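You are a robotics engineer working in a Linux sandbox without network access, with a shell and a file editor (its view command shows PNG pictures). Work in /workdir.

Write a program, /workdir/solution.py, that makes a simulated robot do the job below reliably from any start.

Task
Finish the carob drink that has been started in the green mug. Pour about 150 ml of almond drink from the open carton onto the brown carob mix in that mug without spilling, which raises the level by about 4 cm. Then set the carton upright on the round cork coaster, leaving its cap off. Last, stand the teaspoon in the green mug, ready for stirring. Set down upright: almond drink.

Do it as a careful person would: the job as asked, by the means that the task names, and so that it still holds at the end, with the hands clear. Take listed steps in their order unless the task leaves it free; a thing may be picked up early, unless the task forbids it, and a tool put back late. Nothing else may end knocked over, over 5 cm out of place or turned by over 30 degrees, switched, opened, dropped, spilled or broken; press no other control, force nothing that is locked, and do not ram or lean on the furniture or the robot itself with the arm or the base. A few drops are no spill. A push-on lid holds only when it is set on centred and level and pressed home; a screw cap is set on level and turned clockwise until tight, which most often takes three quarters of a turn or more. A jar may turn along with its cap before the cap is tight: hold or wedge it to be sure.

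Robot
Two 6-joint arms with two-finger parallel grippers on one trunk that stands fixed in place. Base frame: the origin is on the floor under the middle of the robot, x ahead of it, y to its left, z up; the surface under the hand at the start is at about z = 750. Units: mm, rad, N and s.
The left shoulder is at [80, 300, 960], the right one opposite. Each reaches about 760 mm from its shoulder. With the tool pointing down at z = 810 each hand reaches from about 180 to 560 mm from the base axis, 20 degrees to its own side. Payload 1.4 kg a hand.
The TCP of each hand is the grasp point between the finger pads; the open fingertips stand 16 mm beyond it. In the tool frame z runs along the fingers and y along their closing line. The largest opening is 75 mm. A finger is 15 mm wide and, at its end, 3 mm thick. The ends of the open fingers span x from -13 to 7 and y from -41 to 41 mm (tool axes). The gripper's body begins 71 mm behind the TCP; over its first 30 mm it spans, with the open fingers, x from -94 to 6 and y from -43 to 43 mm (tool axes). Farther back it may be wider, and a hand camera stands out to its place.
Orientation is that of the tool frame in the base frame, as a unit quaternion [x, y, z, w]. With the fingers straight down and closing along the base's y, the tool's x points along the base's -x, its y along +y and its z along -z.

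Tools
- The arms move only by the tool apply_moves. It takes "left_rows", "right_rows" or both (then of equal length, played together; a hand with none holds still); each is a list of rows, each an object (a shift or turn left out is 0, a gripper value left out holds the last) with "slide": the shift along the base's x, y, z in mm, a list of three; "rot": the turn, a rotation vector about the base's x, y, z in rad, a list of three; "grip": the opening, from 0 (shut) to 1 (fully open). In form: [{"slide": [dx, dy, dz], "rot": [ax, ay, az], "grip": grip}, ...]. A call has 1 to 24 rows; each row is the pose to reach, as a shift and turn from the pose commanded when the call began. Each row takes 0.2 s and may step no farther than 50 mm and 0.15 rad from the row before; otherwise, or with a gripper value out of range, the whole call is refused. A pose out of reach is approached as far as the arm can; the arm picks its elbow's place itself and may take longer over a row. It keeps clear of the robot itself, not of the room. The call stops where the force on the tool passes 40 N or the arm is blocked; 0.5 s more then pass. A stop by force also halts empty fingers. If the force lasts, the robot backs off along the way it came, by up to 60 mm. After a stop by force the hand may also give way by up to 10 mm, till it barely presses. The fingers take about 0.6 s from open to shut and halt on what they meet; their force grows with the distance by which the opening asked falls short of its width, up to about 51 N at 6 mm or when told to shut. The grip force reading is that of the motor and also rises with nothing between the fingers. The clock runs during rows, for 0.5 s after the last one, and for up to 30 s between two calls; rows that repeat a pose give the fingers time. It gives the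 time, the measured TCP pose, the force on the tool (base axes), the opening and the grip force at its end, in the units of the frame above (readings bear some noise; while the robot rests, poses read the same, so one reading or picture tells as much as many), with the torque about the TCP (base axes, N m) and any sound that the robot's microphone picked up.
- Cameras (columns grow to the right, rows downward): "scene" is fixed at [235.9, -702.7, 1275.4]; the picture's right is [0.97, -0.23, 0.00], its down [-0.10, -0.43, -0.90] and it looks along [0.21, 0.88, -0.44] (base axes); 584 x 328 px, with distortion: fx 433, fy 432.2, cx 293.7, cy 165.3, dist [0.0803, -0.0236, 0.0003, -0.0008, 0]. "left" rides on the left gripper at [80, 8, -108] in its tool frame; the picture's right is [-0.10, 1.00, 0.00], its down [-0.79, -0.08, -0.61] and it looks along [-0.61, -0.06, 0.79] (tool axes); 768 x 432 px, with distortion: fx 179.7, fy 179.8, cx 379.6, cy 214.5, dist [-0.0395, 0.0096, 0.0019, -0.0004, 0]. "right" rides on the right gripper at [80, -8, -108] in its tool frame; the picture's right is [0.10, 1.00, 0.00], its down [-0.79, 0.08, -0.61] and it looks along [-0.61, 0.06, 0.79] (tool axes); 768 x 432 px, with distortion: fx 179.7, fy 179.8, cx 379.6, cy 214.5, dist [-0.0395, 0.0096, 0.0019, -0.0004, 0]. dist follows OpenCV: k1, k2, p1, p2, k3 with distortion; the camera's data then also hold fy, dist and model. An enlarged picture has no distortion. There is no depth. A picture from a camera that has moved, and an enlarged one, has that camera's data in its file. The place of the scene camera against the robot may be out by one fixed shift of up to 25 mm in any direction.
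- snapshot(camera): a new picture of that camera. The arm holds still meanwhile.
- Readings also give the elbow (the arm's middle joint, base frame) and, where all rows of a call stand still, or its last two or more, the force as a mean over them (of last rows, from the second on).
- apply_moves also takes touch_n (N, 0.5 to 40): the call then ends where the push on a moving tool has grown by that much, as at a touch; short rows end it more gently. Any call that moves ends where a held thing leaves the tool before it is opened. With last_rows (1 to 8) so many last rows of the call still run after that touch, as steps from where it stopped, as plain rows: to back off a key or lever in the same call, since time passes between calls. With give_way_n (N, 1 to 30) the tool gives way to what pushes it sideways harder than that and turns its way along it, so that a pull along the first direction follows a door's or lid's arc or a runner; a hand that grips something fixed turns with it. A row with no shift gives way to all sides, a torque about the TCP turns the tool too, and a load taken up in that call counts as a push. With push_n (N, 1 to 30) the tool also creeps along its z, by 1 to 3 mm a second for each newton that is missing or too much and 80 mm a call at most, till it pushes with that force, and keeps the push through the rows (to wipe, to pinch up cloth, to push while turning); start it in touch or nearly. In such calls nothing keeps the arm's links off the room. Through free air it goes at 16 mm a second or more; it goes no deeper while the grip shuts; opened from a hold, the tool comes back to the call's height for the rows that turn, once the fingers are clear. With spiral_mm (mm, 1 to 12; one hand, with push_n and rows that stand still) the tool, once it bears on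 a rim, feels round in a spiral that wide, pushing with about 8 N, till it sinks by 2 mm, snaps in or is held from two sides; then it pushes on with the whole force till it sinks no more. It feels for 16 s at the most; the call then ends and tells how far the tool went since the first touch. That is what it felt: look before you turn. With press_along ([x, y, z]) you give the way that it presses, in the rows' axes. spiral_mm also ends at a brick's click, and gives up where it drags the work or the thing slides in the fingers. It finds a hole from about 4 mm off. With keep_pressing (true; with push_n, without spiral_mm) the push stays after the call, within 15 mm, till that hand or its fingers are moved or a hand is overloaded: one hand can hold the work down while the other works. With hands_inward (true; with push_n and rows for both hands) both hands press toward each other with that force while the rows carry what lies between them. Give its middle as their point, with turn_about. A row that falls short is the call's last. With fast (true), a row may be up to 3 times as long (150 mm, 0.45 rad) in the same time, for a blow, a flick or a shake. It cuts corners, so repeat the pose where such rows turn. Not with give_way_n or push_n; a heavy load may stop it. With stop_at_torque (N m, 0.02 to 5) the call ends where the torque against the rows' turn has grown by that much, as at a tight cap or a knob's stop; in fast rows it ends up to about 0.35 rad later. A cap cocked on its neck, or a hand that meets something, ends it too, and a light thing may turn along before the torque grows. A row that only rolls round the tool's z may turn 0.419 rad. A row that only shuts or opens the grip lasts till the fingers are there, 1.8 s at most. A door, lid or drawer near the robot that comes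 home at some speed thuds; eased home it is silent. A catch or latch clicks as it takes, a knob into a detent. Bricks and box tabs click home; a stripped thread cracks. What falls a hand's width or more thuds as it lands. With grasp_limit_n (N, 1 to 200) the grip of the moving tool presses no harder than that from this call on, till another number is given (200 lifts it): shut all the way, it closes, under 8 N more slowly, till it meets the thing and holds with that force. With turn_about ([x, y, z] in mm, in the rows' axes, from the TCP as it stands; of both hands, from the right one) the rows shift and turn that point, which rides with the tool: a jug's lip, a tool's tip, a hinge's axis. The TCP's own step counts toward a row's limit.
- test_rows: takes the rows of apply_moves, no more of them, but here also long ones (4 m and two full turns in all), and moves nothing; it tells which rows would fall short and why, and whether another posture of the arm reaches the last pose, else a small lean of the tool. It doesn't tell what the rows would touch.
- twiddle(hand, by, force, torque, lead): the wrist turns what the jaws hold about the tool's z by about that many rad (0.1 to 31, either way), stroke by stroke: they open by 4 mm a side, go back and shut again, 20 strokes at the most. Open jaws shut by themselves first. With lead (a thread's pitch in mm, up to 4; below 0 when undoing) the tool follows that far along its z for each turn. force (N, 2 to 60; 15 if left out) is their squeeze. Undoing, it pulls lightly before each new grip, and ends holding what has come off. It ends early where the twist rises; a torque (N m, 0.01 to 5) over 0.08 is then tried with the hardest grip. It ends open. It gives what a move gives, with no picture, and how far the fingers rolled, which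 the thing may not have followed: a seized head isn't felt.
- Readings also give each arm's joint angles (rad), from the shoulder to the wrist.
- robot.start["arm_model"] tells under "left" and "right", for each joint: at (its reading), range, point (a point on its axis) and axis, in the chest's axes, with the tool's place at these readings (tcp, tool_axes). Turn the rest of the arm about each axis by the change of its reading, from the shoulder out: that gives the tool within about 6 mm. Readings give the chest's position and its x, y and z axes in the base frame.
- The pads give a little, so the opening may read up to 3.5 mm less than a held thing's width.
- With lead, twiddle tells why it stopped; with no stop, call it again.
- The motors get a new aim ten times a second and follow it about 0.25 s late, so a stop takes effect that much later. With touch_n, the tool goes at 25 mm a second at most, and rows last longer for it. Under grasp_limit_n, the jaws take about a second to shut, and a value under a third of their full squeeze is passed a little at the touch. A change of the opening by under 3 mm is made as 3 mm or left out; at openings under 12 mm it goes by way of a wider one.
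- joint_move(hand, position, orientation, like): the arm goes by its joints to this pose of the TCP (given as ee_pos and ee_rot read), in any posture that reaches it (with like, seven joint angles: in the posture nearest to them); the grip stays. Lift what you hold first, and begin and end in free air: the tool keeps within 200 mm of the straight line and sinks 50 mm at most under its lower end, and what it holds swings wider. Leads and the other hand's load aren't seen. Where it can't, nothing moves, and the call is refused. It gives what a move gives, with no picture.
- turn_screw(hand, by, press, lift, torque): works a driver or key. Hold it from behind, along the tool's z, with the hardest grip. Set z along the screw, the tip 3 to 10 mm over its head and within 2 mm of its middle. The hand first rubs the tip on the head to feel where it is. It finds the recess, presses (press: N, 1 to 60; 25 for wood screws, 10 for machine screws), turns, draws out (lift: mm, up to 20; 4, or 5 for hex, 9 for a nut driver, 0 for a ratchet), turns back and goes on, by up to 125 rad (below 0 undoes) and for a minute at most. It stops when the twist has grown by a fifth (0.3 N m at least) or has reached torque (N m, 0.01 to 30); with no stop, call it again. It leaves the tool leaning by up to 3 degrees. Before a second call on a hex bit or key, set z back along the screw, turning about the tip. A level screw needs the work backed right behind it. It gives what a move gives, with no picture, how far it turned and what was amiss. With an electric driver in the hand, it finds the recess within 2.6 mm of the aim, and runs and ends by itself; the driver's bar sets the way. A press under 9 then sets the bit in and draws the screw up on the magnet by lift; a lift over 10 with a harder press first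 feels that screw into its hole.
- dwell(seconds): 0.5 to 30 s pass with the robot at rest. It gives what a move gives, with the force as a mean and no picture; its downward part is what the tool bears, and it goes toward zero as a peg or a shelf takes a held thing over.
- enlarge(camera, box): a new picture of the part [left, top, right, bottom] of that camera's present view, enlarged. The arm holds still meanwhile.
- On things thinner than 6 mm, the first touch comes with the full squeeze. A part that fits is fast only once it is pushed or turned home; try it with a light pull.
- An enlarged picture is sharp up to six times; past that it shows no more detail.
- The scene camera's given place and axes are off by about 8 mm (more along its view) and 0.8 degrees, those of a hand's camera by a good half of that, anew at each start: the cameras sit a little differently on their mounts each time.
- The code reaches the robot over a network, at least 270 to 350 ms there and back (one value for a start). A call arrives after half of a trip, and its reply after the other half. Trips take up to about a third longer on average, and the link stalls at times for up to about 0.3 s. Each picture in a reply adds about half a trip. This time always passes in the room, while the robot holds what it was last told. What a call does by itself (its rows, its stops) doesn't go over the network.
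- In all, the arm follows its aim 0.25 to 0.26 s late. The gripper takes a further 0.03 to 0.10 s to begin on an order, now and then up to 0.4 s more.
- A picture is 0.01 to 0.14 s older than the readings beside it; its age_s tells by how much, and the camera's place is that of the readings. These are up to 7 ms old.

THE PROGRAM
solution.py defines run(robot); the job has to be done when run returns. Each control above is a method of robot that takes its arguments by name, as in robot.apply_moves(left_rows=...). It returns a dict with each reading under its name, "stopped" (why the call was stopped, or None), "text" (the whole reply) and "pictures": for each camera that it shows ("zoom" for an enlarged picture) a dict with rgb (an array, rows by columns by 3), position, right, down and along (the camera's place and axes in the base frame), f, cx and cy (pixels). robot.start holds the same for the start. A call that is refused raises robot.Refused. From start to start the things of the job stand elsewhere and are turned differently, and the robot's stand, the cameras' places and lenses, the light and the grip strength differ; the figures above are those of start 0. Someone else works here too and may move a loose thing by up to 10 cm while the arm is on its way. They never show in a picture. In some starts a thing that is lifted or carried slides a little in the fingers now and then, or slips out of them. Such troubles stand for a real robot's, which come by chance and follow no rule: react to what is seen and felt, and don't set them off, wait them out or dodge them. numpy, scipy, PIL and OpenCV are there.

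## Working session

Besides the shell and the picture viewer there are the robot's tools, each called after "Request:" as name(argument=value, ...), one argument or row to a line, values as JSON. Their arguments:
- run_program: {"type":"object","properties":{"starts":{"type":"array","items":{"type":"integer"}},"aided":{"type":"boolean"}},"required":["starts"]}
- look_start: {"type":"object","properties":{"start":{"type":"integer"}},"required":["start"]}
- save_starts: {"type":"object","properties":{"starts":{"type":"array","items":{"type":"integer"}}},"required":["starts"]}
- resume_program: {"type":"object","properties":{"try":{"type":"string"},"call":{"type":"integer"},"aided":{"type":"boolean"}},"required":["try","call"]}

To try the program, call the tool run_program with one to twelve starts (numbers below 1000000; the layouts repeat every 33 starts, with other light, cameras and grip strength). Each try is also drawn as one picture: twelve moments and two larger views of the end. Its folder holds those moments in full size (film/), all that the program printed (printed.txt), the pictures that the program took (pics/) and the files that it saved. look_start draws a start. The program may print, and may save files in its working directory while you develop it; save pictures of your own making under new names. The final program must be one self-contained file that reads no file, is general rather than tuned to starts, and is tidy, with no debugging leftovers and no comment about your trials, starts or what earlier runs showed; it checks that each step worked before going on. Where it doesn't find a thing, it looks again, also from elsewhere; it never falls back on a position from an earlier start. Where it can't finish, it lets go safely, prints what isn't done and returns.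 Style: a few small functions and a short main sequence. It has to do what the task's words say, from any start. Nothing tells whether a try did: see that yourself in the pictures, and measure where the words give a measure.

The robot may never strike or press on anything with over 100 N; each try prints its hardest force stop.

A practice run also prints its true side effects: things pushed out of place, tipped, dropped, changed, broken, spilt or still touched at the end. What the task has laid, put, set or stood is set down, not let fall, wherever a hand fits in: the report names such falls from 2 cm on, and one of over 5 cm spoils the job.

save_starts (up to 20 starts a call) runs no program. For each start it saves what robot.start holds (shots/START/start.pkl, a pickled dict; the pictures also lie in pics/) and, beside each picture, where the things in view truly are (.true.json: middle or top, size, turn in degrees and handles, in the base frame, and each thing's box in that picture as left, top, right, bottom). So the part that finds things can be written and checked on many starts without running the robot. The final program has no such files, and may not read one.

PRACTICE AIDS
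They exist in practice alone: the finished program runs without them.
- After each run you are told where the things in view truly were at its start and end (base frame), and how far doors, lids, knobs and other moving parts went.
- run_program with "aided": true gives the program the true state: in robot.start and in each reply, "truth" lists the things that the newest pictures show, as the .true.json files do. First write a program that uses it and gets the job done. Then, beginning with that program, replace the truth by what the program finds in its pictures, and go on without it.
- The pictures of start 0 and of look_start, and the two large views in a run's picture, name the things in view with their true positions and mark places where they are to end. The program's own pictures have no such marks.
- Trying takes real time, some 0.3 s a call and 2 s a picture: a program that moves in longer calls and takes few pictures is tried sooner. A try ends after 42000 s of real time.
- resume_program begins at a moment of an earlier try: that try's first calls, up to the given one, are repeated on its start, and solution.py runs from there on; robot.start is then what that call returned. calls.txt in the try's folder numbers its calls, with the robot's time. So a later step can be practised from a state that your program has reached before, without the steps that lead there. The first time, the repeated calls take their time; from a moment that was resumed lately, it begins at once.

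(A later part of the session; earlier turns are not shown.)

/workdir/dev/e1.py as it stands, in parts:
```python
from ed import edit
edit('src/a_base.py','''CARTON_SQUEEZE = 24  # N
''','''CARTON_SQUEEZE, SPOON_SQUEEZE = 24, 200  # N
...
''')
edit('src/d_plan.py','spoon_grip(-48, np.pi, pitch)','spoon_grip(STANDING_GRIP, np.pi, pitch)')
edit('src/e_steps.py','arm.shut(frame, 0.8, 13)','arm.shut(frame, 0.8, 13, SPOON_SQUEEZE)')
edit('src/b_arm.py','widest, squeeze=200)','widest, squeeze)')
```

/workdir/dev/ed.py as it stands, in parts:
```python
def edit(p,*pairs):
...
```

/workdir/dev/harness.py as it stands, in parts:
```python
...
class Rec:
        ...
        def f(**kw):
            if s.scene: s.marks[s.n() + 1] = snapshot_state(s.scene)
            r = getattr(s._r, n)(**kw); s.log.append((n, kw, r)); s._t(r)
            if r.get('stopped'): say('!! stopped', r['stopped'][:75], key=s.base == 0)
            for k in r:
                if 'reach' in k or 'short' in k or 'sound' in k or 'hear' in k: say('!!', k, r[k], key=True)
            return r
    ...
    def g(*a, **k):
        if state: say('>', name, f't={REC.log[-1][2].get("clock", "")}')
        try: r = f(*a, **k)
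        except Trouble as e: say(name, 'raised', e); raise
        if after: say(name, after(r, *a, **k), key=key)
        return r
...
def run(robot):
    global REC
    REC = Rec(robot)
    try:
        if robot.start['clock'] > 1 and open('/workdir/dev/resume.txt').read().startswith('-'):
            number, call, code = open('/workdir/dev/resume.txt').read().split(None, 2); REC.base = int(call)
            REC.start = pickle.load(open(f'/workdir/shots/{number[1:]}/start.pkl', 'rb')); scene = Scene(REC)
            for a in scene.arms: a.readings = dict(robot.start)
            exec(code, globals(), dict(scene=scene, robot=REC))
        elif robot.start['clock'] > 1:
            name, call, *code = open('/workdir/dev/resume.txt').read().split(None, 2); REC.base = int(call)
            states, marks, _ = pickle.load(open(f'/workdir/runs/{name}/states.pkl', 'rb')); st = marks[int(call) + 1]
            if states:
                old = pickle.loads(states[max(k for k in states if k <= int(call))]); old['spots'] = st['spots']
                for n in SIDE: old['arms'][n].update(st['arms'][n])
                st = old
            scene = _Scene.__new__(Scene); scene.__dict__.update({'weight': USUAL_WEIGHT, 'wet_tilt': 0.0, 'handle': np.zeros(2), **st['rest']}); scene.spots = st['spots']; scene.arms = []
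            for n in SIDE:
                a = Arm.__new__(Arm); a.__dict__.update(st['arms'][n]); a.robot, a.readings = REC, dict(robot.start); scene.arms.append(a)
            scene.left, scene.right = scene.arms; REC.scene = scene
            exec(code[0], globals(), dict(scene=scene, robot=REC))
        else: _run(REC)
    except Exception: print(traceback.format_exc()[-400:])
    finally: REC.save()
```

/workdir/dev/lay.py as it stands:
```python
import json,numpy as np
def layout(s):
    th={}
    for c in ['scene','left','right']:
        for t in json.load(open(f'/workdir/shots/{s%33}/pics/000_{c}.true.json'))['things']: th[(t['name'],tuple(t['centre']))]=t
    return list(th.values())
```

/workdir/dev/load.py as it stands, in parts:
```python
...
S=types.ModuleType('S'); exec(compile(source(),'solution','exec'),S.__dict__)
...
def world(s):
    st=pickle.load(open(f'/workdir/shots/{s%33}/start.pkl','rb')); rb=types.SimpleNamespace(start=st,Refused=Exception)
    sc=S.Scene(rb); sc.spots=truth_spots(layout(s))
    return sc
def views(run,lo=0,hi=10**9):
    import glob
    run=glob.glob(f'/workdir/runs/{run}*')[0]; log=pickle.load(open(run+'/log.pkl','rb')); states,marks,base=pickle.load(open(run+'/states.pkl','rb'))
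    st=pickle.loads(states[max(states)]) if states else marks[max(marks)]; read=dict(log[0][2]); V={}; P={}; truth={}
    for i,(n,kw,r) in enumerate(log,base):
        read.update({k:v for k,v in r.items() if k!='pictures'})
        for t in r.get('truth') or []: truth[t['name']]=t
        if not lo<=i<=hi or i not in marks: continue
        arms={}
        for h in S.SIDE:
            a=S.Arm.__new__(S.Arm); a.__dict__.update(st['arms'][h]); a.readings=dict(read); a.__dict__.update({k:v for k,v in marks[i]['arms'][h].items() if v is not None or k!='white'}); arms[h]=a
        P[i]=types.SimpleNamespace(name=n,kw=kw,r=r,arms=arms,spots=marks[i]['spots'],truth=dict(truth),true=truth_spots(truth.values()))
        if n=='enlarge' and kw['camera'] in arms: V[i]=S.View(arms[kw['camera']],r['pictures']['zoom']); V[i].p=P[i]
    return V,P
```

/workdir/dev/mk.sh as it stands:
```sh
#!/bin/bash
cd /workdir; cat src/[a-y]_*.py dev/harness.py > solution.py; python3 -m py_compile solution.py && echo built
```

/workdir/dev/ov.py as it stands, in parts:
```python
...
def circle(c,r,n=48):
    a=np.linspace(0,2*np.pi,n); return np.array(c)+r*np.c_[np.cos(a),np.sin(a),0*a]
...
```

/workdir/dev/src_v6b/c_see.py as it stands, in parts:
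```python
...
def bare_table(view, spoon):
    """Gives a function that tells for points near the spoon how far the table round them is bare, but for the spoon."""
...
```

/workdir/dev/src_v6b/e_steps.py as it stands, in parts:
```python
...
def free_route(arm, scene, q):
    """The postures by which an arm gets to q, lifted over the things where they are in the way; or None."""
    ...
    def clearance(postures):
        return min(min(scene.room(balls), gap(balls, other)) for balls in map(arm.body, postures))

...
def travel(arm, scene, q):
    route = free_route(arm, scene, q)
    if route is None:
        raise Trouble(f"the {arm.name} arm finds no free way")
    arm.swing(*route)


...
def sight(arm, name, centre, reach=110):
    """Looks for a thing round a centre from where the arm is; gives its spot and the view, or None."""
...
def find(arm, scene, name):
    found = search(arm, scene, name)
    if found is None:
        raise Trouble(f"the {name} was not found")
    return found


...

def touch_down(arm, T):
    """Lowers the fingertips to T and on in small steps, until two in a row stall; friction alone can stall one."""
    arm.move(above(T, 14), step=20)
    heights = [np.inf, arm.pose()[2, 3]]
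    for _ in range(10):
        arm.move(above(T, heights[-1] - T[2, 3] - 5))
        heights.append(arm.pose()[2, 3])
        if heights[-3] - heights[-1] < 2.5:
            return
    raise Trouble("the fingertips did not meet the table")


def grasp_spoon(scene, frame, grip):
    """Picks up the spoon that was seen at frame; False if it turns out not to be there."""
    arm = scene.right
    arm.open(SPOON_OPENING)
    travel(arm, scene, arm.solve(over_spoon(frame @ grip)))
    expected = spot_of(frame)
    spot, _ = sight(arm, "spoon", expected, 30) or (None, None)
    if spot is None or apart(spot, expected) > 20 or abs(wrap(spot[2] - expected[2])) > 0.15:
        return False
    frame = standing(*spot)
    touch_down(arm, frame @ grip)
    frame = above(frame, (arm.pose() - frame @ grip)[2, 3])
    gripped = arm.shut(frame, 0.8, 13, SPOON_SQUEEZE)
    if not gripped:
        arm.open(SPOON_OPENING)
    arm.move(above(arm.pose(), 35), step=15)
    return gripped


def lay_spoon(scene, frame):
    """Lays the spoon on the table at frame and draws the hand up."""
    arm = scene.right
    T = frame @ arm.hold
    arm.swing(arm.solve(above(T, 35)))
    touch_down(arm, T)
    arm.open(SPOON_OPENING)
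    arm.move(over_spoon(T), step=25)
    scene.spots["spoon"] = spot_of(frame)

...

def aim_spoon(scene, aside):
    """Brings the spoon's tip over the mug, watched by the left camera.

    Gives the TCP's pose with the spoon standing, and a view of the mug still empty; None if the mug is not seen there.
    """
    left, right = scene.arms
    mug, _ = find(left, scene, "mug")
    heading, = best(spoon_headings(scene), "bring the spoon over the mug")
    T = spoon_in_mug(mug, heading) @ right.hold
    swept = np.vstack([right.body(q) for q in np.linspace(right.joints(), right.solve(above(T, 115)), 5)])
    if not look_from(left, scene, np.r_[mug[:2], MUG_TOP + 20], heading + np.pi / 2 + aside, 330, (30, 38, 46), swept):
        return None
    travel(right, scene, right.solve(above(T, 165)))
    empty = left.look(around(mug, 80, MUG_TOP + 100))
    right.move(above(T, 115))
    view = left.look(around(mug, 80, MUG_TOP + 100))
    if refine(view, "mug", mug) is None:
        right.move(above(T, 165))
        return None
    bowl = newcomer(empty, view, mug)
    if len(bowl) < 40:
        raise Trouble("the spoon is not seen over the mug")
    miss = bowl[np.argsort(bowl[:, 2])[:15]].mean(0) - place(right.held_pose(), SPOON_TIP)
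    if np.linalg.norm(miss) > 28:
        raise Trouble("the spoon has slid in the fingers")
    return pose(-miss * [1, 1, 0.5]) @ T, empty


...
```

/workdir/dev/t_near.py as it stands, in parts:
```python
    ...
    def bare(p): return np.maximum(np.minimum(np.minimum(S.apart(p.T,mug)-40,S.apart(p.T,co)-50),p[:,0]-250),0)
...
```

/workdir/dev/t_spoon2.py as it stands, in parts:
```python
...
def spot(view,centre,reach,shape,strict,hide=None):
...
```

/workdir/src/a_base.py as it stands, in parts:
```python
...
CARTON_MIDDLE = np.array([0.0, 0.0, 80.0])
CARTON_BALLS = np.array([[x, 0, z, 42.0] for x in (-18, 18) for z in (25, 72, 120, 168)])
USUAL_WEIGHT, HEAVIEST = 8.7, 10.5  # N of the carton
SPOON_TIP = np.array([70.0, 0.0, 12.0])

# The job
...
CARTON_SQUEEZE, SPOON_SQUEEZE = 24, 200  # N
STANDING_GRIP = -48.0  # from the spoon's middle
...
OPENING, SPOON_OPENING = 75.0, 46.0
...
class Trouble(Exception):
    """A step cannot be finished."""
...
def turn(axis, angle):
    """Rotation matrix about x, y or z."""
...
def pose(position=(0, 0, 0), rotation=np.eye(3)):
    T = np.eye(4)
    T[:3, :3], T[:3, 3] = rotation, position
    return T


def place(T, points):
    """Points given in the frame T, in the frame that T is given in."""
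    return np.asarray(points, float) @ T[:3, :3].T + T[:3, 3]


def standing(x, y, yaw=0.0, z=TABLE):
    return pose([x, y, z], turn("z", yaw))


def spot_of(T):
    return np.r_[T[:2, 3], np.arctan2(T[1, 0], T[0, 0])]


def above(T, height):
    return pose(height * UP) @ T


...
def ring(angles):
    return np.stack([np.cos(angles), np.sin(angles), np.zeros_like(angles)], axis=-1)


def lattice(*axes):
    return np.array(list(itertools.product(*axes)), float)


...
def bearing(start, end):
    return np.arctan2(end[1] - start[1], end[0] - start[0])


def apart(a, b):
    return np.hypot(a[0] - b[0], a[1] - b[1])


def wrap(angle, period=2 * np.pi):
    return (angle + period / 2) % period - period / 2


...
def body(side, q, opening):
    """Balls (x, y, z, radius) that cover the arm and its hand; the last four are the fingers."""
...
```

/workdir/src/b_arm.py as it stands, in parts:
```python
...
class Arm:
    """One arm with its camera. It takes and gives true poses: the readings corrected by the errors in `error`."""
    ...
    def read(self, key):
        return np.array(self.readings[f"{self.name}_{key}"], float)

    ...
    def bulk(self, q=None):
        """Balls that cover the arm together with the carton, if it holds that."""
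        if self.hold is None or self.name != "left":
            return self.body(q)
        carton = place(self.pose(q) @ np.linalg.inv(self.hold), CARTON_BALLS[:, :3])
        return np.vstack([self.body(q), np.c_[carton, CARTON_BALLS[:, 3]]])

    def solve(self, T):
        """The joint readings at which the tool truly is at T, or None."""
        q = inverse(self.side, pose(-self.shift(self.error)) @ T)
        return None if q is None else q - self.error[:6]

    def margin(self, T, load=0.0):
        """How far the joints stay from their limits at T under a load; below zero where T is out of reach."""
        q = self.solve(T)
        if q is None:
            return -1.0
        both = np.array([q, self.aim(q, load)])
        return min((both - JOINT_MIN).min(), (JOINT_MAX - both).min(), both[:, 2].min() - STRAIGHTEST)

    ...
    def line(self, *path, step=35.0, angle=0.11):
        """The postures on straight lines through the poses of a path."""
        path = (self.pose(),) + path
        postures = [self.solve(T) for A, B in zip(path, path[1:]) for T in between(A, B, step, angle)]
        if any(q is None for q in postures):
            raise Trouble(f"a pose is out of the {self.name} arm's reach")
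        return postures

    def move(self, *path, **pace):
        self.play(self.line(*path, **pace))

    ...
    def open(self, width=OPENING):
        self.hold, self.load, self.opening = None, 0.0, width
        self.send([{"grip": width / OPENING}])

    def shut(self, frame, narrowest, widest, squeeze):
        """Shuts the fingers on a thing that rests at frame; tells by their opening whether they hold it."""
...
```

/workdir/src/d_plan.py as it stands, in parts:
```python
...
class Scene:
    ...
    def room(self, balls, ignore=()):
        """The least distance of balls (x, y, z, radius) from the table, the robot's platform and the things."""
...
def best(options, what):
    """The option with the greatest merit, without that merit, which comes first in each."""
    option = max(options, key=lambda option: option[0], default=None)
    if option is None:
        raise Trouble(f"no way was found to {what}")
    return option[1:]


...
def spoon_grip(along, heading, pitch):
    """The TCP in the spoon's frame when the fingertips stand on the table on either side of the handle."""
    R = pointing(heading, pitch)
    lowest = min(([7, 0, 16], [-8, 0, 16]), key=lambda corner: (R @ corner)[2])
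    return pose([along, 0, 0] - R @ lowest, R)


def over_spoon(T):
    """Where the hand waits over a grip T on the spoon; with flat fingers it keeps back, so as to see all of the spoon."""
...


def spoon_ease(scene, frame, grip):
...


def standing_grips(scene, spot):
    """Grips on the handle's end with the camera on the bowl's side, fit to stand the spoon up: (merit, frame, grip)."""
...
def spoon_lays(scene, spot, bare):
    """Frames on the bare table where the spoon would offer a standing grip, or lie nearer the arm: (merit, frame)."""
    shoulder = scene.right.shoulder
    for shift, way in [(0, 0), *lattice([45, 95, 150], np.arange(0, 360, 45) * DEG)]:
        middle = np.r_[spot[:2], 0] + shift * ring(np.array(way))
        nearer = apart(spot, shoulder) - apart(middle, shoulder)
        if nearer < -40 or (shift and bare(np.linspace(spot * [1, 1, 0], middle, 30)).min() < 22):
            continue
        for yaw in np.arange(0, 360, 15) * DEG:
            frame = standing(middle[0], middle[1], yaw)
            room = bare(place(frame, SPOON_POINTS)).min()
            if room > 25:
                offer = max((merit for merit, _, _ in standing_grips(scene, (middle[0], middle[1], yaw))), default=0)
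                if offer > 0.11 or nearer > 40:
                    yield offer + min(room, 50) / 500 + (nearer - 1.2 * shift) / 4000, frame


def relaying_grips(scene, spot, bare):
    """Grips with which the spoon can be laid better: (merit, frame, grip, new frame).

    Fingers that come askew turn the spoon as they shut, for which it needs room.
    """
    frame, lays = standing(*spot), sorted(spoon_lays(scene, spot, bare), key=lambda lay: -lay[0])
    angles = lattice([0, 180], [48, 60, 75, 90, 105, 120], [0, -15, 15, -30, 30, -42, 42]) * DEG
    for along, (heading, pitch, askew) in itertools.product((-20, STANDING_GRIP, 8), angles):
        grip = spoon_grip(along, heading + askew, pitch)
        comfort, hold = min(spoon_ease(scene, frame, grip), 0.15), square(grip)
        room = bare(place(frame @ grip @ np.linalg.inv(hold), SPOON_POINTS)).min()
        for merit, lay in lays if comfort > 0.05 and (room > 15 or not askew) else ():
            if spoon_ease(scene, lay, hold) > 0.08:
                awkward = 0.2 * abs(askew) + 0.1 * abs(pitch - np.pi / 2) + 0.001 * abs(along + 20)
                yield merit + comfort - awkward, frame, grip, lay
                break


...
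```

```bash
cd /workdir/dev; python3 - <<'E'
from ed import edit
edit('src/d_plan.py',
'''        middle = np.r_[spot[:2], 0] + shift * ring(np.array(way))
        nearer = apart(spot, shoulder) - apart(middle, shoulder)
        if nearer < -40 or (shift and bare(np.linspace(spot * [1, 1, 0], middle, 30)).min() < 22):
            continue
''','''        path = np.r_[spot[:2], 0] + np.outer(np.linspace(min(shift, 30), shift, 25), ring(np.array(way)))
        middle = path[-1]
        nearer = apart(spot, shoulder) - apart(middle, shoulder)
        if nearer < -40 or bare(path).min() < 22:
            continue
''')
E
export OMP_NUM_THREADS=1; python3 t_near.py 120 v
```

```text
Counter({'relay': 75, 'none': 25, 'stand': 20}) time max 2.1 mean 0.7033333333333334
50 80 Counter({'none': 19, 'relay': 3})
80 110 Counter({'relay': 23, 'none': 6, 'stand': 5})
110 151 Counter({'relay': 49, 'stand': 15})
(0, 'none', 77, 55, 148, 471, 0.6)
(6, 'none', 84, 36, -90, 482, 0.8)
(9, 'none', 79, 101, 7, 603, 0.2)
(16, 'none', 93, 42, 168, 409, 1.2)
(17, 'none', 66, 96, -14, 546, 0.5)
(20, 'none', 91, 33, 152, 490, 0.6)
(25, 'none', 50, -37, -150, 447, 0.4)
(26, 'none', 73, 27, 167, 452, 0.9)
(27, 'none', 81, 67, -172, 521, 0.7)
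(31, 'none', 57, 107, 7, 556, 0.3)
(42, 'none', 59, 67, 141, 563, 0.4)
(43, 'none', 54, 58, 156, 456, 0.6)
(54, 'none', 59, 44, -59, 439, 0.6)
(72, 'none', 51, 94, -140, 553, 0.3)
(73, 'none', 58, 72, 169, 490, 0.6)
(79, 'none', 59, -62, -165, 416, 0.5)
(80, 'none', 52, 75, 162, 585, 0.4)
(81, 'none', 71, 16, 110, 473, 1.2)
(83, 'none', 84, -9, -126, 452, 0.8)
(86, 'none', 68, 51, -12, 524, 0.4)
(92, 'none', 54, -4, 91, 463, 0.9)
(101, 'none', 86, 115, 72, 662, 0.2)
(113, 'none', 65, -55, -159, 562, 0.4)
(114, 'none', 64, 73, -63, 526, 0.5)
(117, 'none', 66, 102, -4, 507, 0.4)
```

```bash
cd /workdir/dev; cat > t_near2.py <<'E'
from load import *
import cv2
def setup(k):
    rng=np.random.default_rng(k); s=k%33; sc=world(s); mug=sc.spots['mug']; co=sc.spots['coaster']
    sc.spots['carton']=co.copy(); sc.right.opening=S.SPOON_OPENING
    t=[t for t in layout(s) if t['name']=='mug'][0]; sc.handle=55*S.ring(np.array(np.radians(t['yaw'])))[:2]
    b=S.bearing(mug,sc.right.shoulder)
    while 1:
        a=b+rng.uniform(-1.7,1.7)+0.5; r=rng.uniform(50,150); spot=np.r_[mug[:2]+r*S.ring(np.array(a))[:2],rng.uniform(-np.pi,np.pi)]
        P=S.place(S.standing(*spot),S.lattice(np.linspace(-70,70,15),[0],[0]))
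        if (S.apart(P.T,mug)-np.where(np.arange(15)>9,50,41)).min()>0 and S.apart(P.T,co).min()>55: break
    return sc,spot,mug,co
ims=[]
for k in map(int,sys.argv[1:]):
    sc,spot,mug,co=setup(k); F=S.standing(*spot); o=[]
    for along in (-55,-48,-20,8,48):
        for h,p,a in S.lattice([0,180],[36,48,60,75,90,105,120],[0,-15,15,-30,30,-42,42]):
            T=F@S.spoon_grip(along,(h+a)*S.DEG,p*S.DEG)
            if min(sc.right.margin(S.above(T,z)) for z in (-8,60))>0.05:
                B=sc.right.body(sc.right.solve(T)); g=[sc.room(b[None],['table']) for b in B]; i=int(np.argmin(g))
                o.append((round(g[i]),along,int(h),int(p),int(a),i-len(B),round(float(S.spoon_ease(sc,F,S.spoon_grip(along,(h+a)*S.DEG,p*S.DEG))),2)))
    print(k,sorted(o)[::-1][:4])
    im=np.full((300,300,3),255,np.uint8); f=lambda p:(int(150-(p[1]-mug[1])*0.8),int(150-(p[0]-mug[0])*0.8))
    cv2.circle(im,f(mug),31,(0,150,0),2); cv2.line(im,f(mug[:2]+sc.handle*39/55),f(mug[:2]+sc.handle*79/55),(0,150,0),6); cv2.circle(im,f(co),44,(0,100,200),2)
    P=S.place(F,[[-70,0,0],[26,0,0],[48,0,0]]); cv2.line(im,f(P[0]),f(P[1]),(0,0,0),3); cv2.circle(im,f(P[2]),14,(0,0,0),2); cv2.line(im,f(mug),f(sc.right.shoulder),(200,200,200)); cv2.putText(im,str(k),(5,20),0,0.6,(0,0,0)); ims.append(im)
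while len(ims)%4: ims.append(ims[0]*0)
cv2.imwrite('m.png',np.vstack([np.hstack(ims[i:i+4]) for i in range(0,len(ims),4)]))
E
python3 t_near2.py 0 6 16 20 25 26 54 79 81 83 86 92
```

```text
0 [(40, 48, 180, 36, 42, -1, 0.26), (35, 48, 180, 36, 30, -1, 0.23), (30, 48, 180, 36, 15, -1, 0.02), (23, 48, 180, 36, 0, -9, -0.12)]
6 [(70, 48, 180, 36, -30, -2, 0.2), (68, 48, 180, 36, -42, -1, 0.3), (64, 48, 180, 36, -15, -2, -1.0), (48, 48, 180, 48, -30, -10, 0.3)]
16 [(52, 48, 180, 36, 30, -2, 0.3), (48, 48, 180, 36, 42, -2, 0.3), (44, 48, 180, 36, 15, -19, 0.12), (37, 48, 180, 48, 15, -9, 0.21)]
20 [(37, 48, 180, 36, 42, -1, 0.25), (32, 48, 180, 36, 30, -1, 0.22), (27, 48, 180, 36, 15, -1, -0.02), (21, 48, 180, 36, 0, -9, -0.23)]
25 [(31, 48, 180, 36, -30, -19, -0.02), (27, 48, 180, 36, -15, -2, 0.18), (21, 48, 180, 36, 0, -2, 0.14), (17, 48, 180, 36, -42, -19, -0.23)]
26 [(59, 48, 180, 36, 42, -1, 0.3), (54, 48, 180, 36, 30, -1, 0.3), (48, 48, 180, 36, 15, -1, 0.26), (42, 48, 180, 36, 0, -9, 0.06)]
54 [(36, 48, 180, 36, -42, -2, -1.0), (34, 48, 0, 120, -42, -1, 0.14), (23, 48, 0, 105, -30, -13, 0.05), (23, 48, 0, 105, -42, -13, 0.13)]
79 [(30, 48, 180, 36, -42, -18, -0.24), (26, 48, 180, 36, -15, -2, -0.13), (23, 48, 180, 36, -30, -19, -0.24), (21, 48, 180, 36, 0, -2, 0.1)]
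81 [(37, 48, 180, 36, 42, -1, 0.0), (35, -55, 0, 36, -42, -2, -0.06), (33, -55, 180, 120, -42, -1, 0.19), (32, 48, 180, 36, 30, -1, -0.01)]
83 [(29, 48, 180, 36, -42, -2, 0.19), (25, 48, 180, 36, -30, -2, 0.16), (19, 48, 180, 36, -15, -2, 0.13), (15, -55, 180, 120, 42, -2, -0.02)]
86 [(25, -55, 0, 36, 42, -1, 0.17), (21, -55, 0, 36, 30, -1, 0.14), (20, -48, 0, 36, 42, -1, 0.13), (15, -48, 0, 36, 30, -1, 0.1)]
92 [(25, -55, 0, 36, -42, -2, 0.17), (23, -55, 180, 120, -42, -1, 0.08), (21, -55, 0, 36, -30, -2, 0.14), (19, -48, 0, 36, -42, -2, 0.13)]
```

View /workdir/dev/m.png

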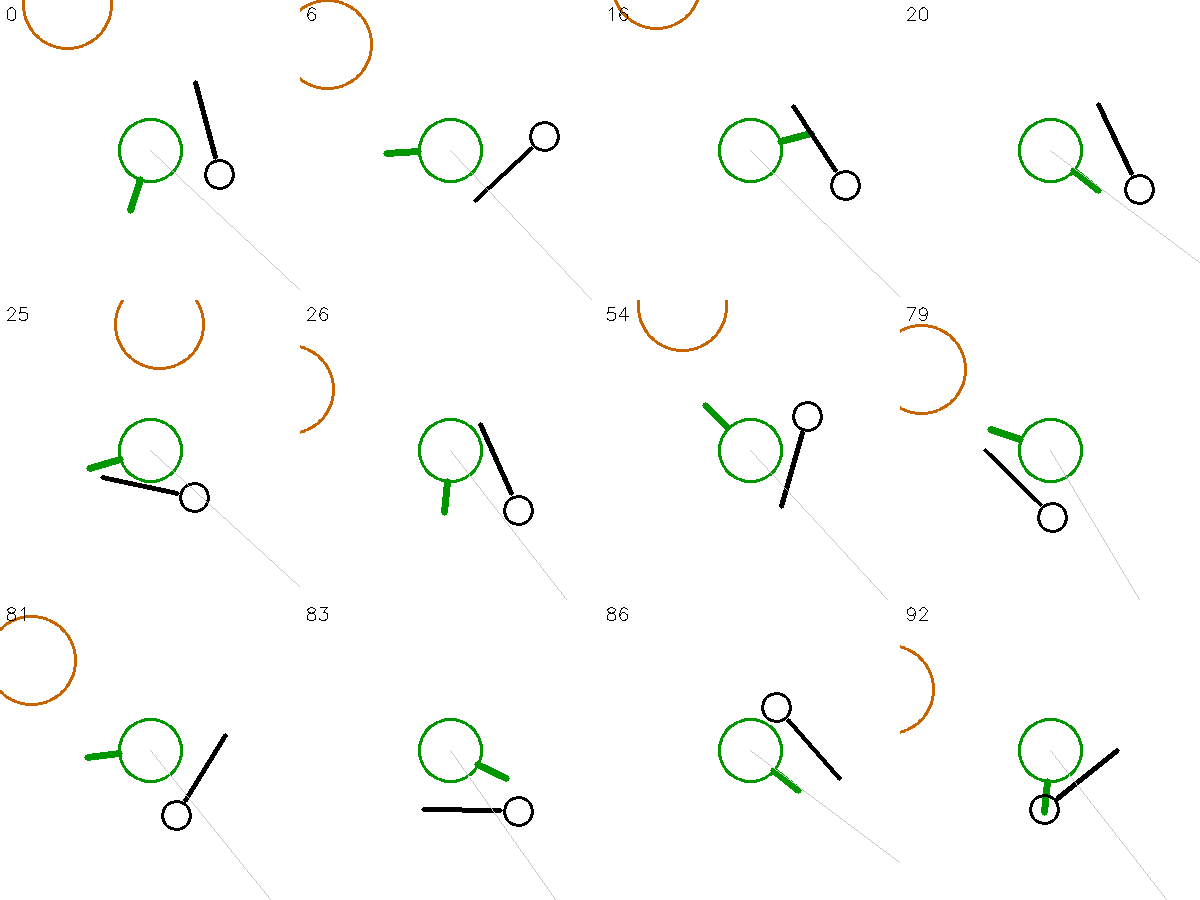

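```bash
cd /workdir/dev; python3 - <<'E'
from ed import edit
edit('src/d_plan.py','itertools.product((-20, STANDING_GRIP, 8), angles)','itertools.product((-20, STANDING_GRIP, 8, 48), angles)')
E
export OMP_NUM_THREADS=1; python3 t_near.py 120 v; sed -n '/\[28[3-9]\]/,/\[32[0-9]\]/p' ../runs/049_start232/trace.txt | cut -c1-160 | head -30; grep -n "" ../runs/048_start386/trace.txt | sed -n '/\[14[0-9]\]/,/\[16[0-9]\]/p' | cut -c1-200 | head -20
```

```text
Counter({'relay': 86, 'stand': 20, 'none': 14}) time max 1.8 mean 0.7141666666666668
50 80 Counter({'none': 12, 'relay': 10})
80 110 Counter({'relay': 27, 'stand': 5, 'none': 2})
110 151 Counter({'relay': 49, 'stand': 15})
(9, 'none', 79, 101, 7, 603, 0.3)
(16, 'none', 93, 42, 168, 409, 0.7)
(17, 'none', 66, 96, -14, 546, 0.3)
(31, 'none', 57, 107, 7, 556, 0.3)
(42, 'none', 59, 67, 141, 563, 0.4)
(43, 'none', 54, 58, 156, 456, 0.6)
(54, 'none', 59, 44, -59, 439, 0.6)
(73, 'none', 58, 72, 169, 490, 0.8)
(80, 'none', 52, 75, 162, 585, 0.3)
(86, 'none', 68, 51, -12, 524, 0.5)
(92, 'none', 54, -4, 91, 463, 0.7)
(101, 'none', 86, 115, 72, 662, 0.2)
(113, 'none', 65, -55, -159, 562, 0.4)
(117, 'none', 66, 102, -4, 507, 0.4)
[286] touch_down off [ 1.  0. -7.]
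[288] grasp_spoon True z [ 34.  -0. -94.] w 8.2
[289] !! stopped stopped in row 5 (right hand): the held thing left the tool; the commanded 
[289] > let_go t=543.2
[293] > take_spoon t=552.8
[295] sight right mug [449.  -6.] err [-2. -2.]
[295] handle_offset -85.0
[297] spoon score 0.82
[297] sight right spoon [ 328. -195.] err [-4.  2.] -7deg
[299] spoon score 0.92
[299] sight right spoon [ 328. -196.] err [-6.  0.] -9deg
[302] spoon score 0.80
[302] sight right spoon [ 328. -195.] err [-6.  2.] 0deg
[302] grasp_spoon False z [ 34.  -0. -94.] w 8.2
[305] spoon score 0.84
[305] sight right spoon [ 326. -196.] err [-7.  1.] -8deg
[307] spoon score 0.92
[307] sight right spoon [ 328. -198.] err [-6. -0.] -9deg
[310] spoon score 0.80
[310] sight right spoon [ 328. -195.] err [-6.  2.] 0deg
[310] grasp_spoon False z [ 34.  -0. -94.] w 8.2
[313] spoon score 0.87
[313] sight right spoon [ 328. -194.] err [-6.  3.] -8deg
[315] spoon score 0.92
[315] sight right spoon [ 328. -196.] err [-6.  0.] -9deg
[318] spoon score 0.80
[318] sight right spoon [ 328. -196.] err [-6.  2.] 0deg
[318] grasp_spoon False z [ 34.  -0. -94.] w 8.2
[321] spoon score 0.86
87:[140] spoon score 0.79
88:[140] sight right spoon [ 279. -110.] 
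89:[144] spoon score 0.92
90:[144] sight right spoon [ 282. -108.] 
91:[151] touch_down off [ 1.  0. -2.]
92:[152] !! stopped stopped in row 1 (right hand): the force on the tool passed its limit at 40
93:[152] grasp_spoon raised the right arm was stopped: stopped in row 1 (right hand): the force on the tool passed its limit at 40 N (the readings are from after the stop); the commanded pose is now t
94:[152] take_spoon raised the right arm was stopped: stopped in row 1 (right hand): the force on the tool passed its limit at 40 N (the readings are from after the stop); the commanded pose is now th
95:[152] stand_spoon raised the right arm was stopped: stopped in row 1 (right hand): the force on the tool passed its limit at 40 N (the readings are from after the stop); the commanded pose is now t
96:[152] > let_go t=263.4
97:[156] > stand_spoon t=272.3
98:[157] > take_spoon t=273.6
99:[159] sight right mug [545.  -0.] 
100:[159] handle_offset 90.0
101:[161] spoon score 0.86
```

```bash
cd /workdir/dev; cat > t_sh.py <<'E'
import glob,pickle,sys,numpy as np
from scipy.spatial.transform import Rotation as R
np.set_printoptions(precision=0,suppress=True,linewidth=200)
for f in sorted(glob.glob(f'../runs/{sys.argv[1]}*/log.pkl')):
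    log=pickle.load(open(f,'rb')); prev=[]
    for i,(n,kw,r) in enumerate(log):
        if n!='apply_moves' or 'right_rows' not in kw: continue
        if kw['right_rows'][0].get('grip')==0 and len(prev)>3:
            p=prev[-1]; M=R.from_quat(p['right_ee_rot']).as_matrix(); M2=R.from_quat(r['right_ee_rot']).as_matrix()
            tip=lambda x:np.array(x['right_ee_pos'])+R.from_quat(x['right_ee_rot']).apply([0,0,16])
            d=tip(r)-tip(p); y=M[:,1]; x=np.cross(y,[0,0,1])
            print(f.split('/')[2][-3:],i,f'pitch {np.degrees(np.arcsin(-M[2,2])):.0f} lean {np.degrees(np.arcsin(y[2])):.0f} Fz',np.array([q['right_force'][2] for q in prev[-4:]]+[r['right_force'][2]]),'dz',np.round(np.diff([tip(q)[2] for q in prev[-4:]]),1).tolist(),f'shut along {d@x:.1f} across {d@y:.1f} up {d[2]:.1f} w {r["right_grip_width"]}',(r['stopped'] or '')[:20])
        prev.append(r)
E
python3 t_sh.py 048; python3 t_sh.py 049_start386
```

```text
377 138 pitch 78 lean 0 Fz [2. 2. 4. 5. 7.] dz [-5.5, -0.1, -0.4] shut along 2.7 across 1.7 up -0.4 w 6.5 
377 168 pitch 69 lean 4 Fz [2. 2. 4. 6. 6.] dz [-5.9, -0.1, -0.2] shut along -0.4 across -2.7 up 0.0 w 7.4 
379 112 pitch 70 lean -1 Fz [2. 4. 7. 9. 8.] dz [-2.9, -0.3, -0.1] shut along -1.8 across 3.0 up -0.0 w 7.2 
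380 113 pitch 61 lean 2 Fz [1. 3. 4. 4. 4.] dz [-2.4, -0.2, -0.3] shut along -0.7 across -0.6 up -0.1 w 0.0 
380 132 pitch 49 lean 2 Fz [0. 1. 2. 1. 2.] dz [-8.7, -1.0, 0.4] shut along 4.4 across -0.0 up 1.1 w 0.0 
380 152 pitch 48 lean 2 Fz [2. 0. 3. 6. 3.] dz [-1.6, -1.3, -0.2] shut along 4.9 across 3.6 up 3.5 w 1.4 
380 182 pitch 46 lean 2 Fz [1. 3. 4. 6. 4.] dz [-2.2, -0.7, 0.1] shut along 2.3 across -1.9 up -0.1 w 5.9 
380 212 pitch 61 lean 2 Fz [1. 4. 4. 6. 4.] dz [-4.0, -0.4, -0.5] shut along 5.3 across 2.8 up 0.2 w 5.9 
380 238 pitch 68 lean -1 Fz [2. 2. 4. 5. 6.] dz [-2.8, -0.7, -0.4] shut along -2.2 across 2.2 up 0.1 w 7.0 
380 278 pitch 46 lean 3 Fz [1. 3. 5. 7. 4.] dz [-2.6, -0.1, -0.4] shut along 4.5 across -4.3 up -0.0 w 1.7 
380 300 pitch 73 lean -1 Fz [2. 3. 4. 5. 5.] dz [-2.0, -0.1, -0.3] shut along -0.0 across -1.3 up -0.7 w 2.0 
380 321 pitch 68 lean -2 Fz [1. 1. 3. 4. 3.] dz [-8.9, -0.7, -0.1] shut along -0.9 across 5.0 up 0.3 w 7.0 
380 345 pitch 67 lean -2 Fz [2. 3. 4. 7. 6.] dz [-3.2, -0.3, -0.0] shut along -2.6 across 8.1 up 0.3 w 7.0 
381 108 pitch 60 lean 2 Fz [2. 3. 5. 8. 6.] dz [-4.7, -0.3, -0.5] shut along 8.1 across -0.7 up 0.1 w 0.0 
381 128 pitch 59 lean 2 Fz [2. 1. 3. 5. 4.] dz [-5.1, -0.7, -0.4] shut along 2.2 across 1.6 up 0.1 w 6.2 
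381 152 pitch 70 lean -1 Fz [1. 3. 4. 4. 4.] dz [-6.6, -0.6, -0.3] shut along -1.4 across -3.6 up 0.7 w 7.1 
382 107 pitch 68 lean -2 Fz [ 2.  1.  8. 12.  9.] dz [-5.3, -0.2, -0.4] shut along -2.0 across 4.7 up -0.2 w 7.3 
383 108 pitch 89 lean 0 Fz [3. 1. 3. 5. 5.] dz [-3.7, -1.4, -0.3] shut along 0.7 across 2.2 up -0.2 w 6.9 
383 135 pitch 69 lean -0 Fz [2. 2. 5. 7. 7.] dz [-5.6, -0.4, -0.2] shut along -1.7 across 2.2 up 0.3 w 7.2 
384 128 pitch 79 lean -1 Fz [2. 5. 5. 8. 9.] dz [-2.4, -0.4, -0.7] shut along 0.9 across 1.8 up -0.0 w 0.0 
384 146 pitch 70 lean -2 Fz [2. 2. 4. 7. 6.] dz [-4.9, -0.8, -0.3] shut along -0.6 across 2.5 up 0.2 w 6.8 
386 108 pitch 60 lean 2 Fz [ 2.  3.  9. 14. 12.] dz [-4.8, -0.4, -0.6] shut along -0.9 across -2.1 up -0.3 w 0.0 
386 125 pitch 89 lean -1 Fz [2. 3. 4. 8. 8.] dz [-5.5, -2.8, -0.1] shut along 0.2 across 3.4 up -0.4 w 2.0 
386 152 pitch 60 lean 2 Fz [ 2.  7. 14. 21. -2.] dz [-2.4, -0.4, -0.5] shut along -2.6 across -4.8 up 0.8 w 7.2 stopped in row 1 (ri
386 174 pitch 60 lean 2 Fz [ 2.  4.  8. 12.  7.] dz [-5.2, -0.5, -0.7] shut along -4.2 across -0.5 up -0.2 w 7.3 
386 198 pitch 70 lean 1 Fz [ 2.  2. 11. 20. 11.] dz [-5.8, -0.6, -0.4] shut along -6.2 across 3.2 up -0.2 w 7.2 
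386 226 pitch 78 lean 1 Fz [2. 3. 4. 6. 6.] dz [-4.4, -0.4, -0.3] shut along 0.4 across 1.9 up -0.1 w 8.2 
386 44 pitch 60 lean 3 Fz [2. 2. 6. 8. 9.] dz [-4.2, -0.8, -0.3] shut along -0.3 across -7.0 up -0.9 w 0.0 
386 61 pitch 89 lean -1 Fz [2. 0. 5. 9. 5.] dz [-5.3, -2.3, -0.2] shut along 0.9 across 3.4 up -0.3 w 5.9 
386 83 pitch 89 lean -1 Fz [ 2.  5.  9. 14. 13.] dz [-4.4, -0.2, -0.3] shut along 0.7 across 4.9 up -0.1 w 6.0 
386 109 pitch 70 lean 1 Fz [ 2.  1. 12. 21. 11.] dz [-4.9, -1.5, -0.4] shut along -4.7 across 1.6 up -0.6 w 6.8 
386 136 pitch 68 lean 2 Fz [1. 3. 7. 9. 7.] dz [-3.6, -0.2, -0.4] shut along -2.0 across -1.1 up 0.3 w 7.7 
386 162 pitch 68 lean 2 Fz [1. 2. 4. 7. 7.] dz [-6.2, -2.1, -0.3] shut along -0.6 across -0.1 up -0.0 w 7.2 
386 189 pitch 68 lean 2 Fz [ 1.  3.  6. 10.  7.] dz [-3.4, -0.4, -0.3] shut along -0.8 across 4.1 up -0.2 w 7.3 
386 216 pitch 68 lean 2 Fz [2. 4. 5. 9. 8.] dz [-3.8, -0.4, -0.4] shut along -1.3 across -0.9 up 0.0 w 6.7 
386 242 pitch 68 lean 2 Fz [2. 4. 5. 8. 9.] dz [-2.9, -0.2, -0.2] shut along -0.7 across 2.9 up -0.1 w 7.7 
386 268 pitch 68 lean 2 Fz [1. 3. 5. 8. 8.] dz [-4.4, -0.2, -0.6] shut along -0.1 across 3.3 up -0.1 w 6.9 
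386 292 pitch 75 lean -2 Fz [2. 1. 3. 5. 4.] dz [-4.8, -0.3, -0.3] shut along 7.9 across 4.0 up 1.3 w 1.6 
386 319 pitch 79 lean -0 Fz [1. 2. 4. 4. 5.] dz [-3.7, -2.0, -0.2] shut along 0.2 across 5.8 up -0.6 w 7.5 
386 342 pitch 79 lean 0 Fz [2. 1. 4. 6. 5.] dz [-5.9, -0.3, -0.2] shut along -0.1 across 4.7 up -0.3 w 6.9 
386 368 pitch 69 lean 2 Fz [0. 3. 6. 9. 9.] dz [-3.3, -0.2, -0.3] shut along -2.3 across -1.0 up -0.1 w 7.6 
386 394 pitch 68 lean 2 Fz [2. 1. 6. 9. 9.] dz [-4.9, -0.4, -0.3] shut along -0.5 across 0.0 up -0.0 w 7.2 
```

```bash
cd /workdir/dev; python3 - <<'E'
from ed import edit
edit('src/a_base.py',
'''CARTON_BALLS = np.array([[x, 0, z, 42.0] for x in (-18, 18) for z in (25, 72, 120, 168)])
''','',
'''SPOON_TIP = np.array([70.0, 0.0, 12.0])
''','''SPOON_TIP, SPOON_NECK = np.array([70.0, 0.0, 12.0]), 26.0  # from the spoon's middle
# Balls (x, y, z, radius) that cover the carton, which the left hand takes, and the spoon, which the right hand takes
HELD_BALLS = {"left": np.array([[x, 0, z, 42.0] for x in (-18, 18) for z in (25, 72, 120, 168)]),
              "right": np.array([[x, 0, 7, 12.0] for x in range(-60, 61, 24)])}
''')
edit('src/b_arm.py',
('        """Balls that cover the arm together with the carton','    def solve('),
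'''        """Balls that cover the arm together with what it holds."""
        if self.hold is None:
            return self.body(q)
        balls = HELD_BALLS[self.name]
        return np.vstack([self.body(q), np.c_[place(self.pose(q) @ np.linalg.inv(self.hold), balls[:, :3]), balls[:, 3]]])

''')
edit('src/e_steps.py',
'for balls in map(arm.body, postures))','for balls in map(arm.bulk, postures))',
('def touch_down(','def aim_spoon('),
'''def touch_down(arm, T):
    """Lowers the fingertips to T and on in small steps, until they press or stall twice; friction alone can stall once."""
    arm.move(above(T, 14), step=20)
    heights, free = [np.inf, arm.pose()[2, 3]], arm.read("force")[2]
    for _ in range(10):
        arm.move(above(T, heights[-1] - T[2, 3] - 5))
        heights.append(arm.pose()[2, 3])
        if heights[-2 if arm.read("force")[2] > free + 7 else -3] - heights[-1] < 2.5:
            return
    raise Trouble("the fingertips did not meet the table")


def grasp_spoon(scene, frame, grip):
    """Picks up the spoon that was seen at frame; False if it turns out not to be there."""
    arm, expected = scene.right, spot_of(frame)
    travel(arm, scene, arm.solve(over_spoon(frame @ grip)))
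    spot, _ = sight(arm, "spoon", expected, 30) or (None, None)
    if spot is None or apart(spot, expected) > 20 or abs(wrap(spot[2] - expected[2])) > 0.35:
        return False
    if spoon_ease(scene, standing(*spot), grip) > 0:
        frame = standing(*spot)
    touch_down(arm, frame @ grip)
    frame = above(frame, (arm.pose() - frame @ grip)[2, 3])
    gripped = arm.shut(frame, 0.8, 13 if grip[0, 3] < SPOON_NECK else 40, SPOON_SQUEEZE)
    if not gripped:
        arm.open(SPOON_OPENING)
    arm.move(above(arm.pose(), 35), step=15)
    return gripped


def lay_spoon(scene, frame):
    """Carries the spoon to a frame, low where nothing is in the way, lays it on the table and draws the hand up."""
    arm = scene.right
    T = frame @ arm.hold
    if free_route(arm, scene, arm.solve(above(T, 35))) is None:
        arm.move(over_spoon(arm.taken_at @ arm.hold))
    travel(arm, scene, arm.solve(above(T, 35)))
    touch_down(arm, T)
    arm.open(SPOON_OPENING)
    arm.move(over_spoon(T), step=25)
    scene.spots["spoon"] = spot_of(frame)


def take_spoon(scene):
    """Lifts the spoon in a grip fit to stand it up; where it offers none, it is first laid another way round."""
    arm = scene.right
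    find(arm, scene, "mug")
    arm.open(SPOON_OPENING)
    for _ in range(8):
        spot, view = find(arm, scene, "spoon")
        options = list(standing_grips(scene, spot))
        if not options:
            frame, grip, lay = best(relaying_grips(scene, spot, bare_table(view, spot)), "grip the spoon")
            if grasp_spoon(scene, frame, grip):
                lay_spoon(scene, lay)
            else:
                arm.move(over_spoon(frame @ grip))
        else:
            frame, grip = best(options, "grip the spoon")
            gripped = grasp_spoon(scene, frame, grip)
            arm.move(over_spoon(frame @ grip))
            if gripped:
                return
    raise Trouble("the spoon could not be gripped")


''')
E
cat traces.py | cut -c1-260
```

```text
for n in ('pour_drink', 'set_carton_on_coaster', 'stand_spoon', 'take_carton', 'take_spoon', 'let_go'): traced(n, state=True)
traced('survey', lambda r, sc: [(n, versus(n, s)) for n, s in sc.spots.items()] + [a.tips is not None for a in sc.arms], state=True)
traced('sight', lambda r, arm, name, *a: f'{arm.name} {name} ' + (f'{r[0][:2]} {versus(name, r[0])}' if r else 'NONE'))
traced('grasp_carton', lambda r, sc, f, g: f'{r} pitch {np.degrees(np.arcsin(-g[2, 2])):.0f} ' + (f'hold-grip {(sc.left.hold - g)[:3, 3]} w {sc.left.held_width}' if r else ''))
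traced('drink_level', lambda r, v, mug, *a: f'{r and round(r, 1)} t={REC.scene.left.readings["clock"]} {versus("mug", mug)} {held(REC.scene.left, "carton")}')
traced('stream_width', lambda r, *a: r)
traced('read_level', lambda r, sc: f'{r} {sc.level and round(sc.level, 1)} goal {sc.goal and round(sc.goal, 1)}', key=True)
traced('slid_hold', lambda r, f, v, h: r is not None and f'{(r - h)[:3, 3]} {np.degrees(rotvec(h[:3, :3].T @ r[:3, :3]))[1]:.1f}deg')
traced('check_carton', lambda r, sc: held(sc.left, 'carton'))
traced('coaster_near', lambda r, v, s: f'{r and (r[0] - s)[:2]} {trace(v, "coaster", standing(*s), 8)[1]:.2f}')
traced('newcomer', lambda r, e, v, mug: f'{len(r)} ' + (f'{r[r[:, 2].argmin()] - np.r_[mug[:2], MUG_TOP]}' if len(r) else '') + (f' expect {place(REC.scene.right.held_pose(), SPOON_TIP) - np.r_[mug[:2], MUG_TOP]} {held(REC.scene.right, "spoon")}' if REC.scene.
traced('carry', lambda r, sc, g: f'droop {sc.left.droop(sc.left.pose(), sc.left.load):.2f} off {(sc.left.held_pose() - g)[:3, 3]} {held(sc.left, "carton")}')
traced('set_down', lambda r, sc, f: f'{sc.spots["carton"][:2]} aim {f[:2, 3]}')
traced('touch_down', lambda r, arm, T: f'off {(arm.pose() - T)[:3, 3]}')
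traced('grasp_spoon', lambda r, sc, f, g: f'{r} z {g[:3, 2] * 100} w {sc.right.held_width}')
traced('handle_offset', lambda r, *a: np.degrees(np.arctan2(r[1], r[0])).round() if r.any() else None)
traced('lay_spoon', lambda r, sc, f: f'{sc.spots["spoon"][:2]}')
_matches = matches
def matches(layout, steps, shape, *a, **k):
    for r in _matches(layout, steps, shape, *a, **k):
        if shape is spoon_shape and steps[1] - steps[0] == 1: say(f'spoon score {r[0]:.2f}')
        yield r
traced('lift_carton', lambda r, sc: held(sc.left, 'carton') + f' droop {sc.left.droop(sc.left.pose(), sc.left.load):.2f}')
traced('get_ready_to_pour', lambda r, sc: f'heading {np.degrees(r):.0f}')
if os.path.exists('/workdir/dev/only.txt'):
    for k in list(STEPS):
        if STEPS[k].__name__ not in open('/workdir/dev/only.txt').read().split(): del STEPS[k]
```

```bash
cd /workdir/dev; python3 - <<'E'
from ed import edit
edit('src/e_steps.py',
('    """Picks up the spoon that was seen at frame;','    if not gripped:'),
'''    """Picks up the spoon that was seen at frame; False if it turns out not to be there.

    The hand follows a last look, but turns only a little from the grip that was found to be free.
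    """
    arm, expected = scene.right, spot_of(frame)
    travel(arm, scene, arm.solve(over_spoon(frame @ grip)))
    spot, _ = sight(arm, "spoon", expected, 30) or (None, None)
    if spot is None or apart(spot, expected) > 20 or abs(turned := wrap(spot[2] - expected[2])) > 0.35:
        return False
    T = standing(*spot) @ grip
    T[:3, :3] = turn("z", np.clip(turned, -0.1, 0.1) - turned) @ T[:3, :3]
    touch_down(arm, T)
    frame = above(standing(*spot), (arm.pose() - T)[2, 3])
    gripped = arm.shut(frame, 0.8, 13 if grip[0, 3] < SPOON_NECK else 40, SPOON_SQUEEZE)
''')
edit('dev/harness.py',"a = Arm.__new__(Arm); a.__dict__.update(st['arms'][n])","a = Arm.__new__(Arm); a.opening = OPENING; a.__dict__.update(st['arms'][n])")
edit('dev/load.py',"a=S.Arm.__new__(S.Arm); a.__dict__.update(st['arms'][h])","a=S.Arm.__new__(S.Arm); a.opening=S.OPENING; a.__dict__.update(st['arms'][h])")
E
sed -n '/^\[34[4-9]\]/,/^\[37[0-9]\]/p' ../runs/048_start380/trace.txt | cut -c1-150 | head -30; ls only.txt; sh mk.sh; echo "048_start380 355 attempt(robot, scene, stand_spoon, 4)" > resume.txt
```

```text
[344] touch_down off [-2.  1. -3.]
[346] grasp_spoon True z [ 34.  -0. -94.] w 7.0
[349] sight left mug [498.   7.] 
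[349] handle_offset -120.0
[351] !! stopped stopped in row 15 (right hand): the held thing left the tool; the commanded
[351] stand_spoon raised the right hand lost what it held
[351] > let_go t=599.0
[355] > stand_spoon t=609.0
[356] > take_spoon t=610.4
[358] sight right mug [497.   5.] 
[358] handle_offset -118.0
[360] spoon score 0.83
[360] sight right spoon [492. -74.] 
[362] spoon score 0.82
[362] sight right spoon [489. -74.] 
[362] take_spoon raised no way was found to grip the spoon
[362] stand_spoon raised no way was found to grip the spoon
[362] > let_go t=
[366] > stand_spoon t=628.1
[367] > take_spoon t=629.4
[369] sight right mug [498.   5.] 
[369] handle_offset -118.0
[371] spoon score 0.77
built
ls: cannot access 'only.txt': No such file or directory
```

Request:
resume_program(
  try="048_start380",
  call=355,
)

```text
start 380: the program ran to its end; ended at 689 s after 48 calls; force stops 0; side effects: none; picture: runs/050_start380/film.png
truly, at the start (base frame, mm): almond drink carton middle [399.0, 154.0, 851.0], turned -27.0 degrees; mug middle [490.0, -10.0, 797.0], turned -117.0 degrees; coaster middle [431.0, 290.0, 753.0], turned 41.0 degrees; teaspoon middle [618.0, -223.0, 757.0], turned -45.0 degrees; lid middle [538.0, 361.0, 849.0], turned -30.0 degrees; lid middle [339.0, 226.0, 755.0], turned -45.0 degrees; kitchen scale tare button middle [340.0, 398.0, 769.0], slid to -0.0 (shut 0.0, open 2.0); carob jar middle [538.0, 361.0, 801.0], turned -30.0 degrees; kitchen scale middle [357.0, 499.0, 759.0], turned -42.0 degrees; small dish middle [732.0, 223.0, 763.0], turned -45.0 degrees; lid middle [581.0, 623.0, 859.0], turned -37.0 degrees; almonds jar middle [581.0, 623.0, 806.0], turned -37.0 degrees; syrup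 bottle flip lid middle [817.0, 421.0, 921.0], turned to -0.0 degrees (shut 0.0, open 150.0); syrup bottle middle [817.0, 421.0, 833.0], turned -51.0 degrees
truly, at the end (base frame, mm): almond drink carton middle [431.0, 294.0, 857.0], turned -20.0 degrees; mug middle [490.0, -10.0, 797.0], turned -117.0 degrees; coaster middle [431.0, 290.0, 753.0], turned 41.0 degrees; teaspoon middle [493.0, -70.0, 757.0], turned 27.0 degrees; lid middle [538.0, 361.0, 849.0], turned -30.0 degrees; kitchen scale tare button middle [340.0, 398.0, 769.0], slid to -0.0 (shut 0.0, open 2.0); kitchen scale middle [357.0, 499.0, 759.0], turned -42.0 degrees; carob jar middle [538.0, 361.0, 801.0], turned -30.0 degrees; lid middle [581.0, 623.0, 859.0], turned -37.0 degrees; lid middle [339.0, 226.0, 755.0], turned -45.0 degrees
truly, parts that move: kitchen scale tare button slides from 0 (shut) to 2 (open) mm: -0 at the start, -0 to -0 on the way, -0 at the end; syrup bottle flip lid turns from 0 (shut) to 150 (open) degrees: -0 at the start, -0 to -0 on the way, -0 at the end
stand_spoon: no way was found to grip the spoon
stand_spoon: no way was found to grip the spoon
stand_spoon: no way was found to grip the spoon
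stand_spoon: no way was found to grip the spoon
```

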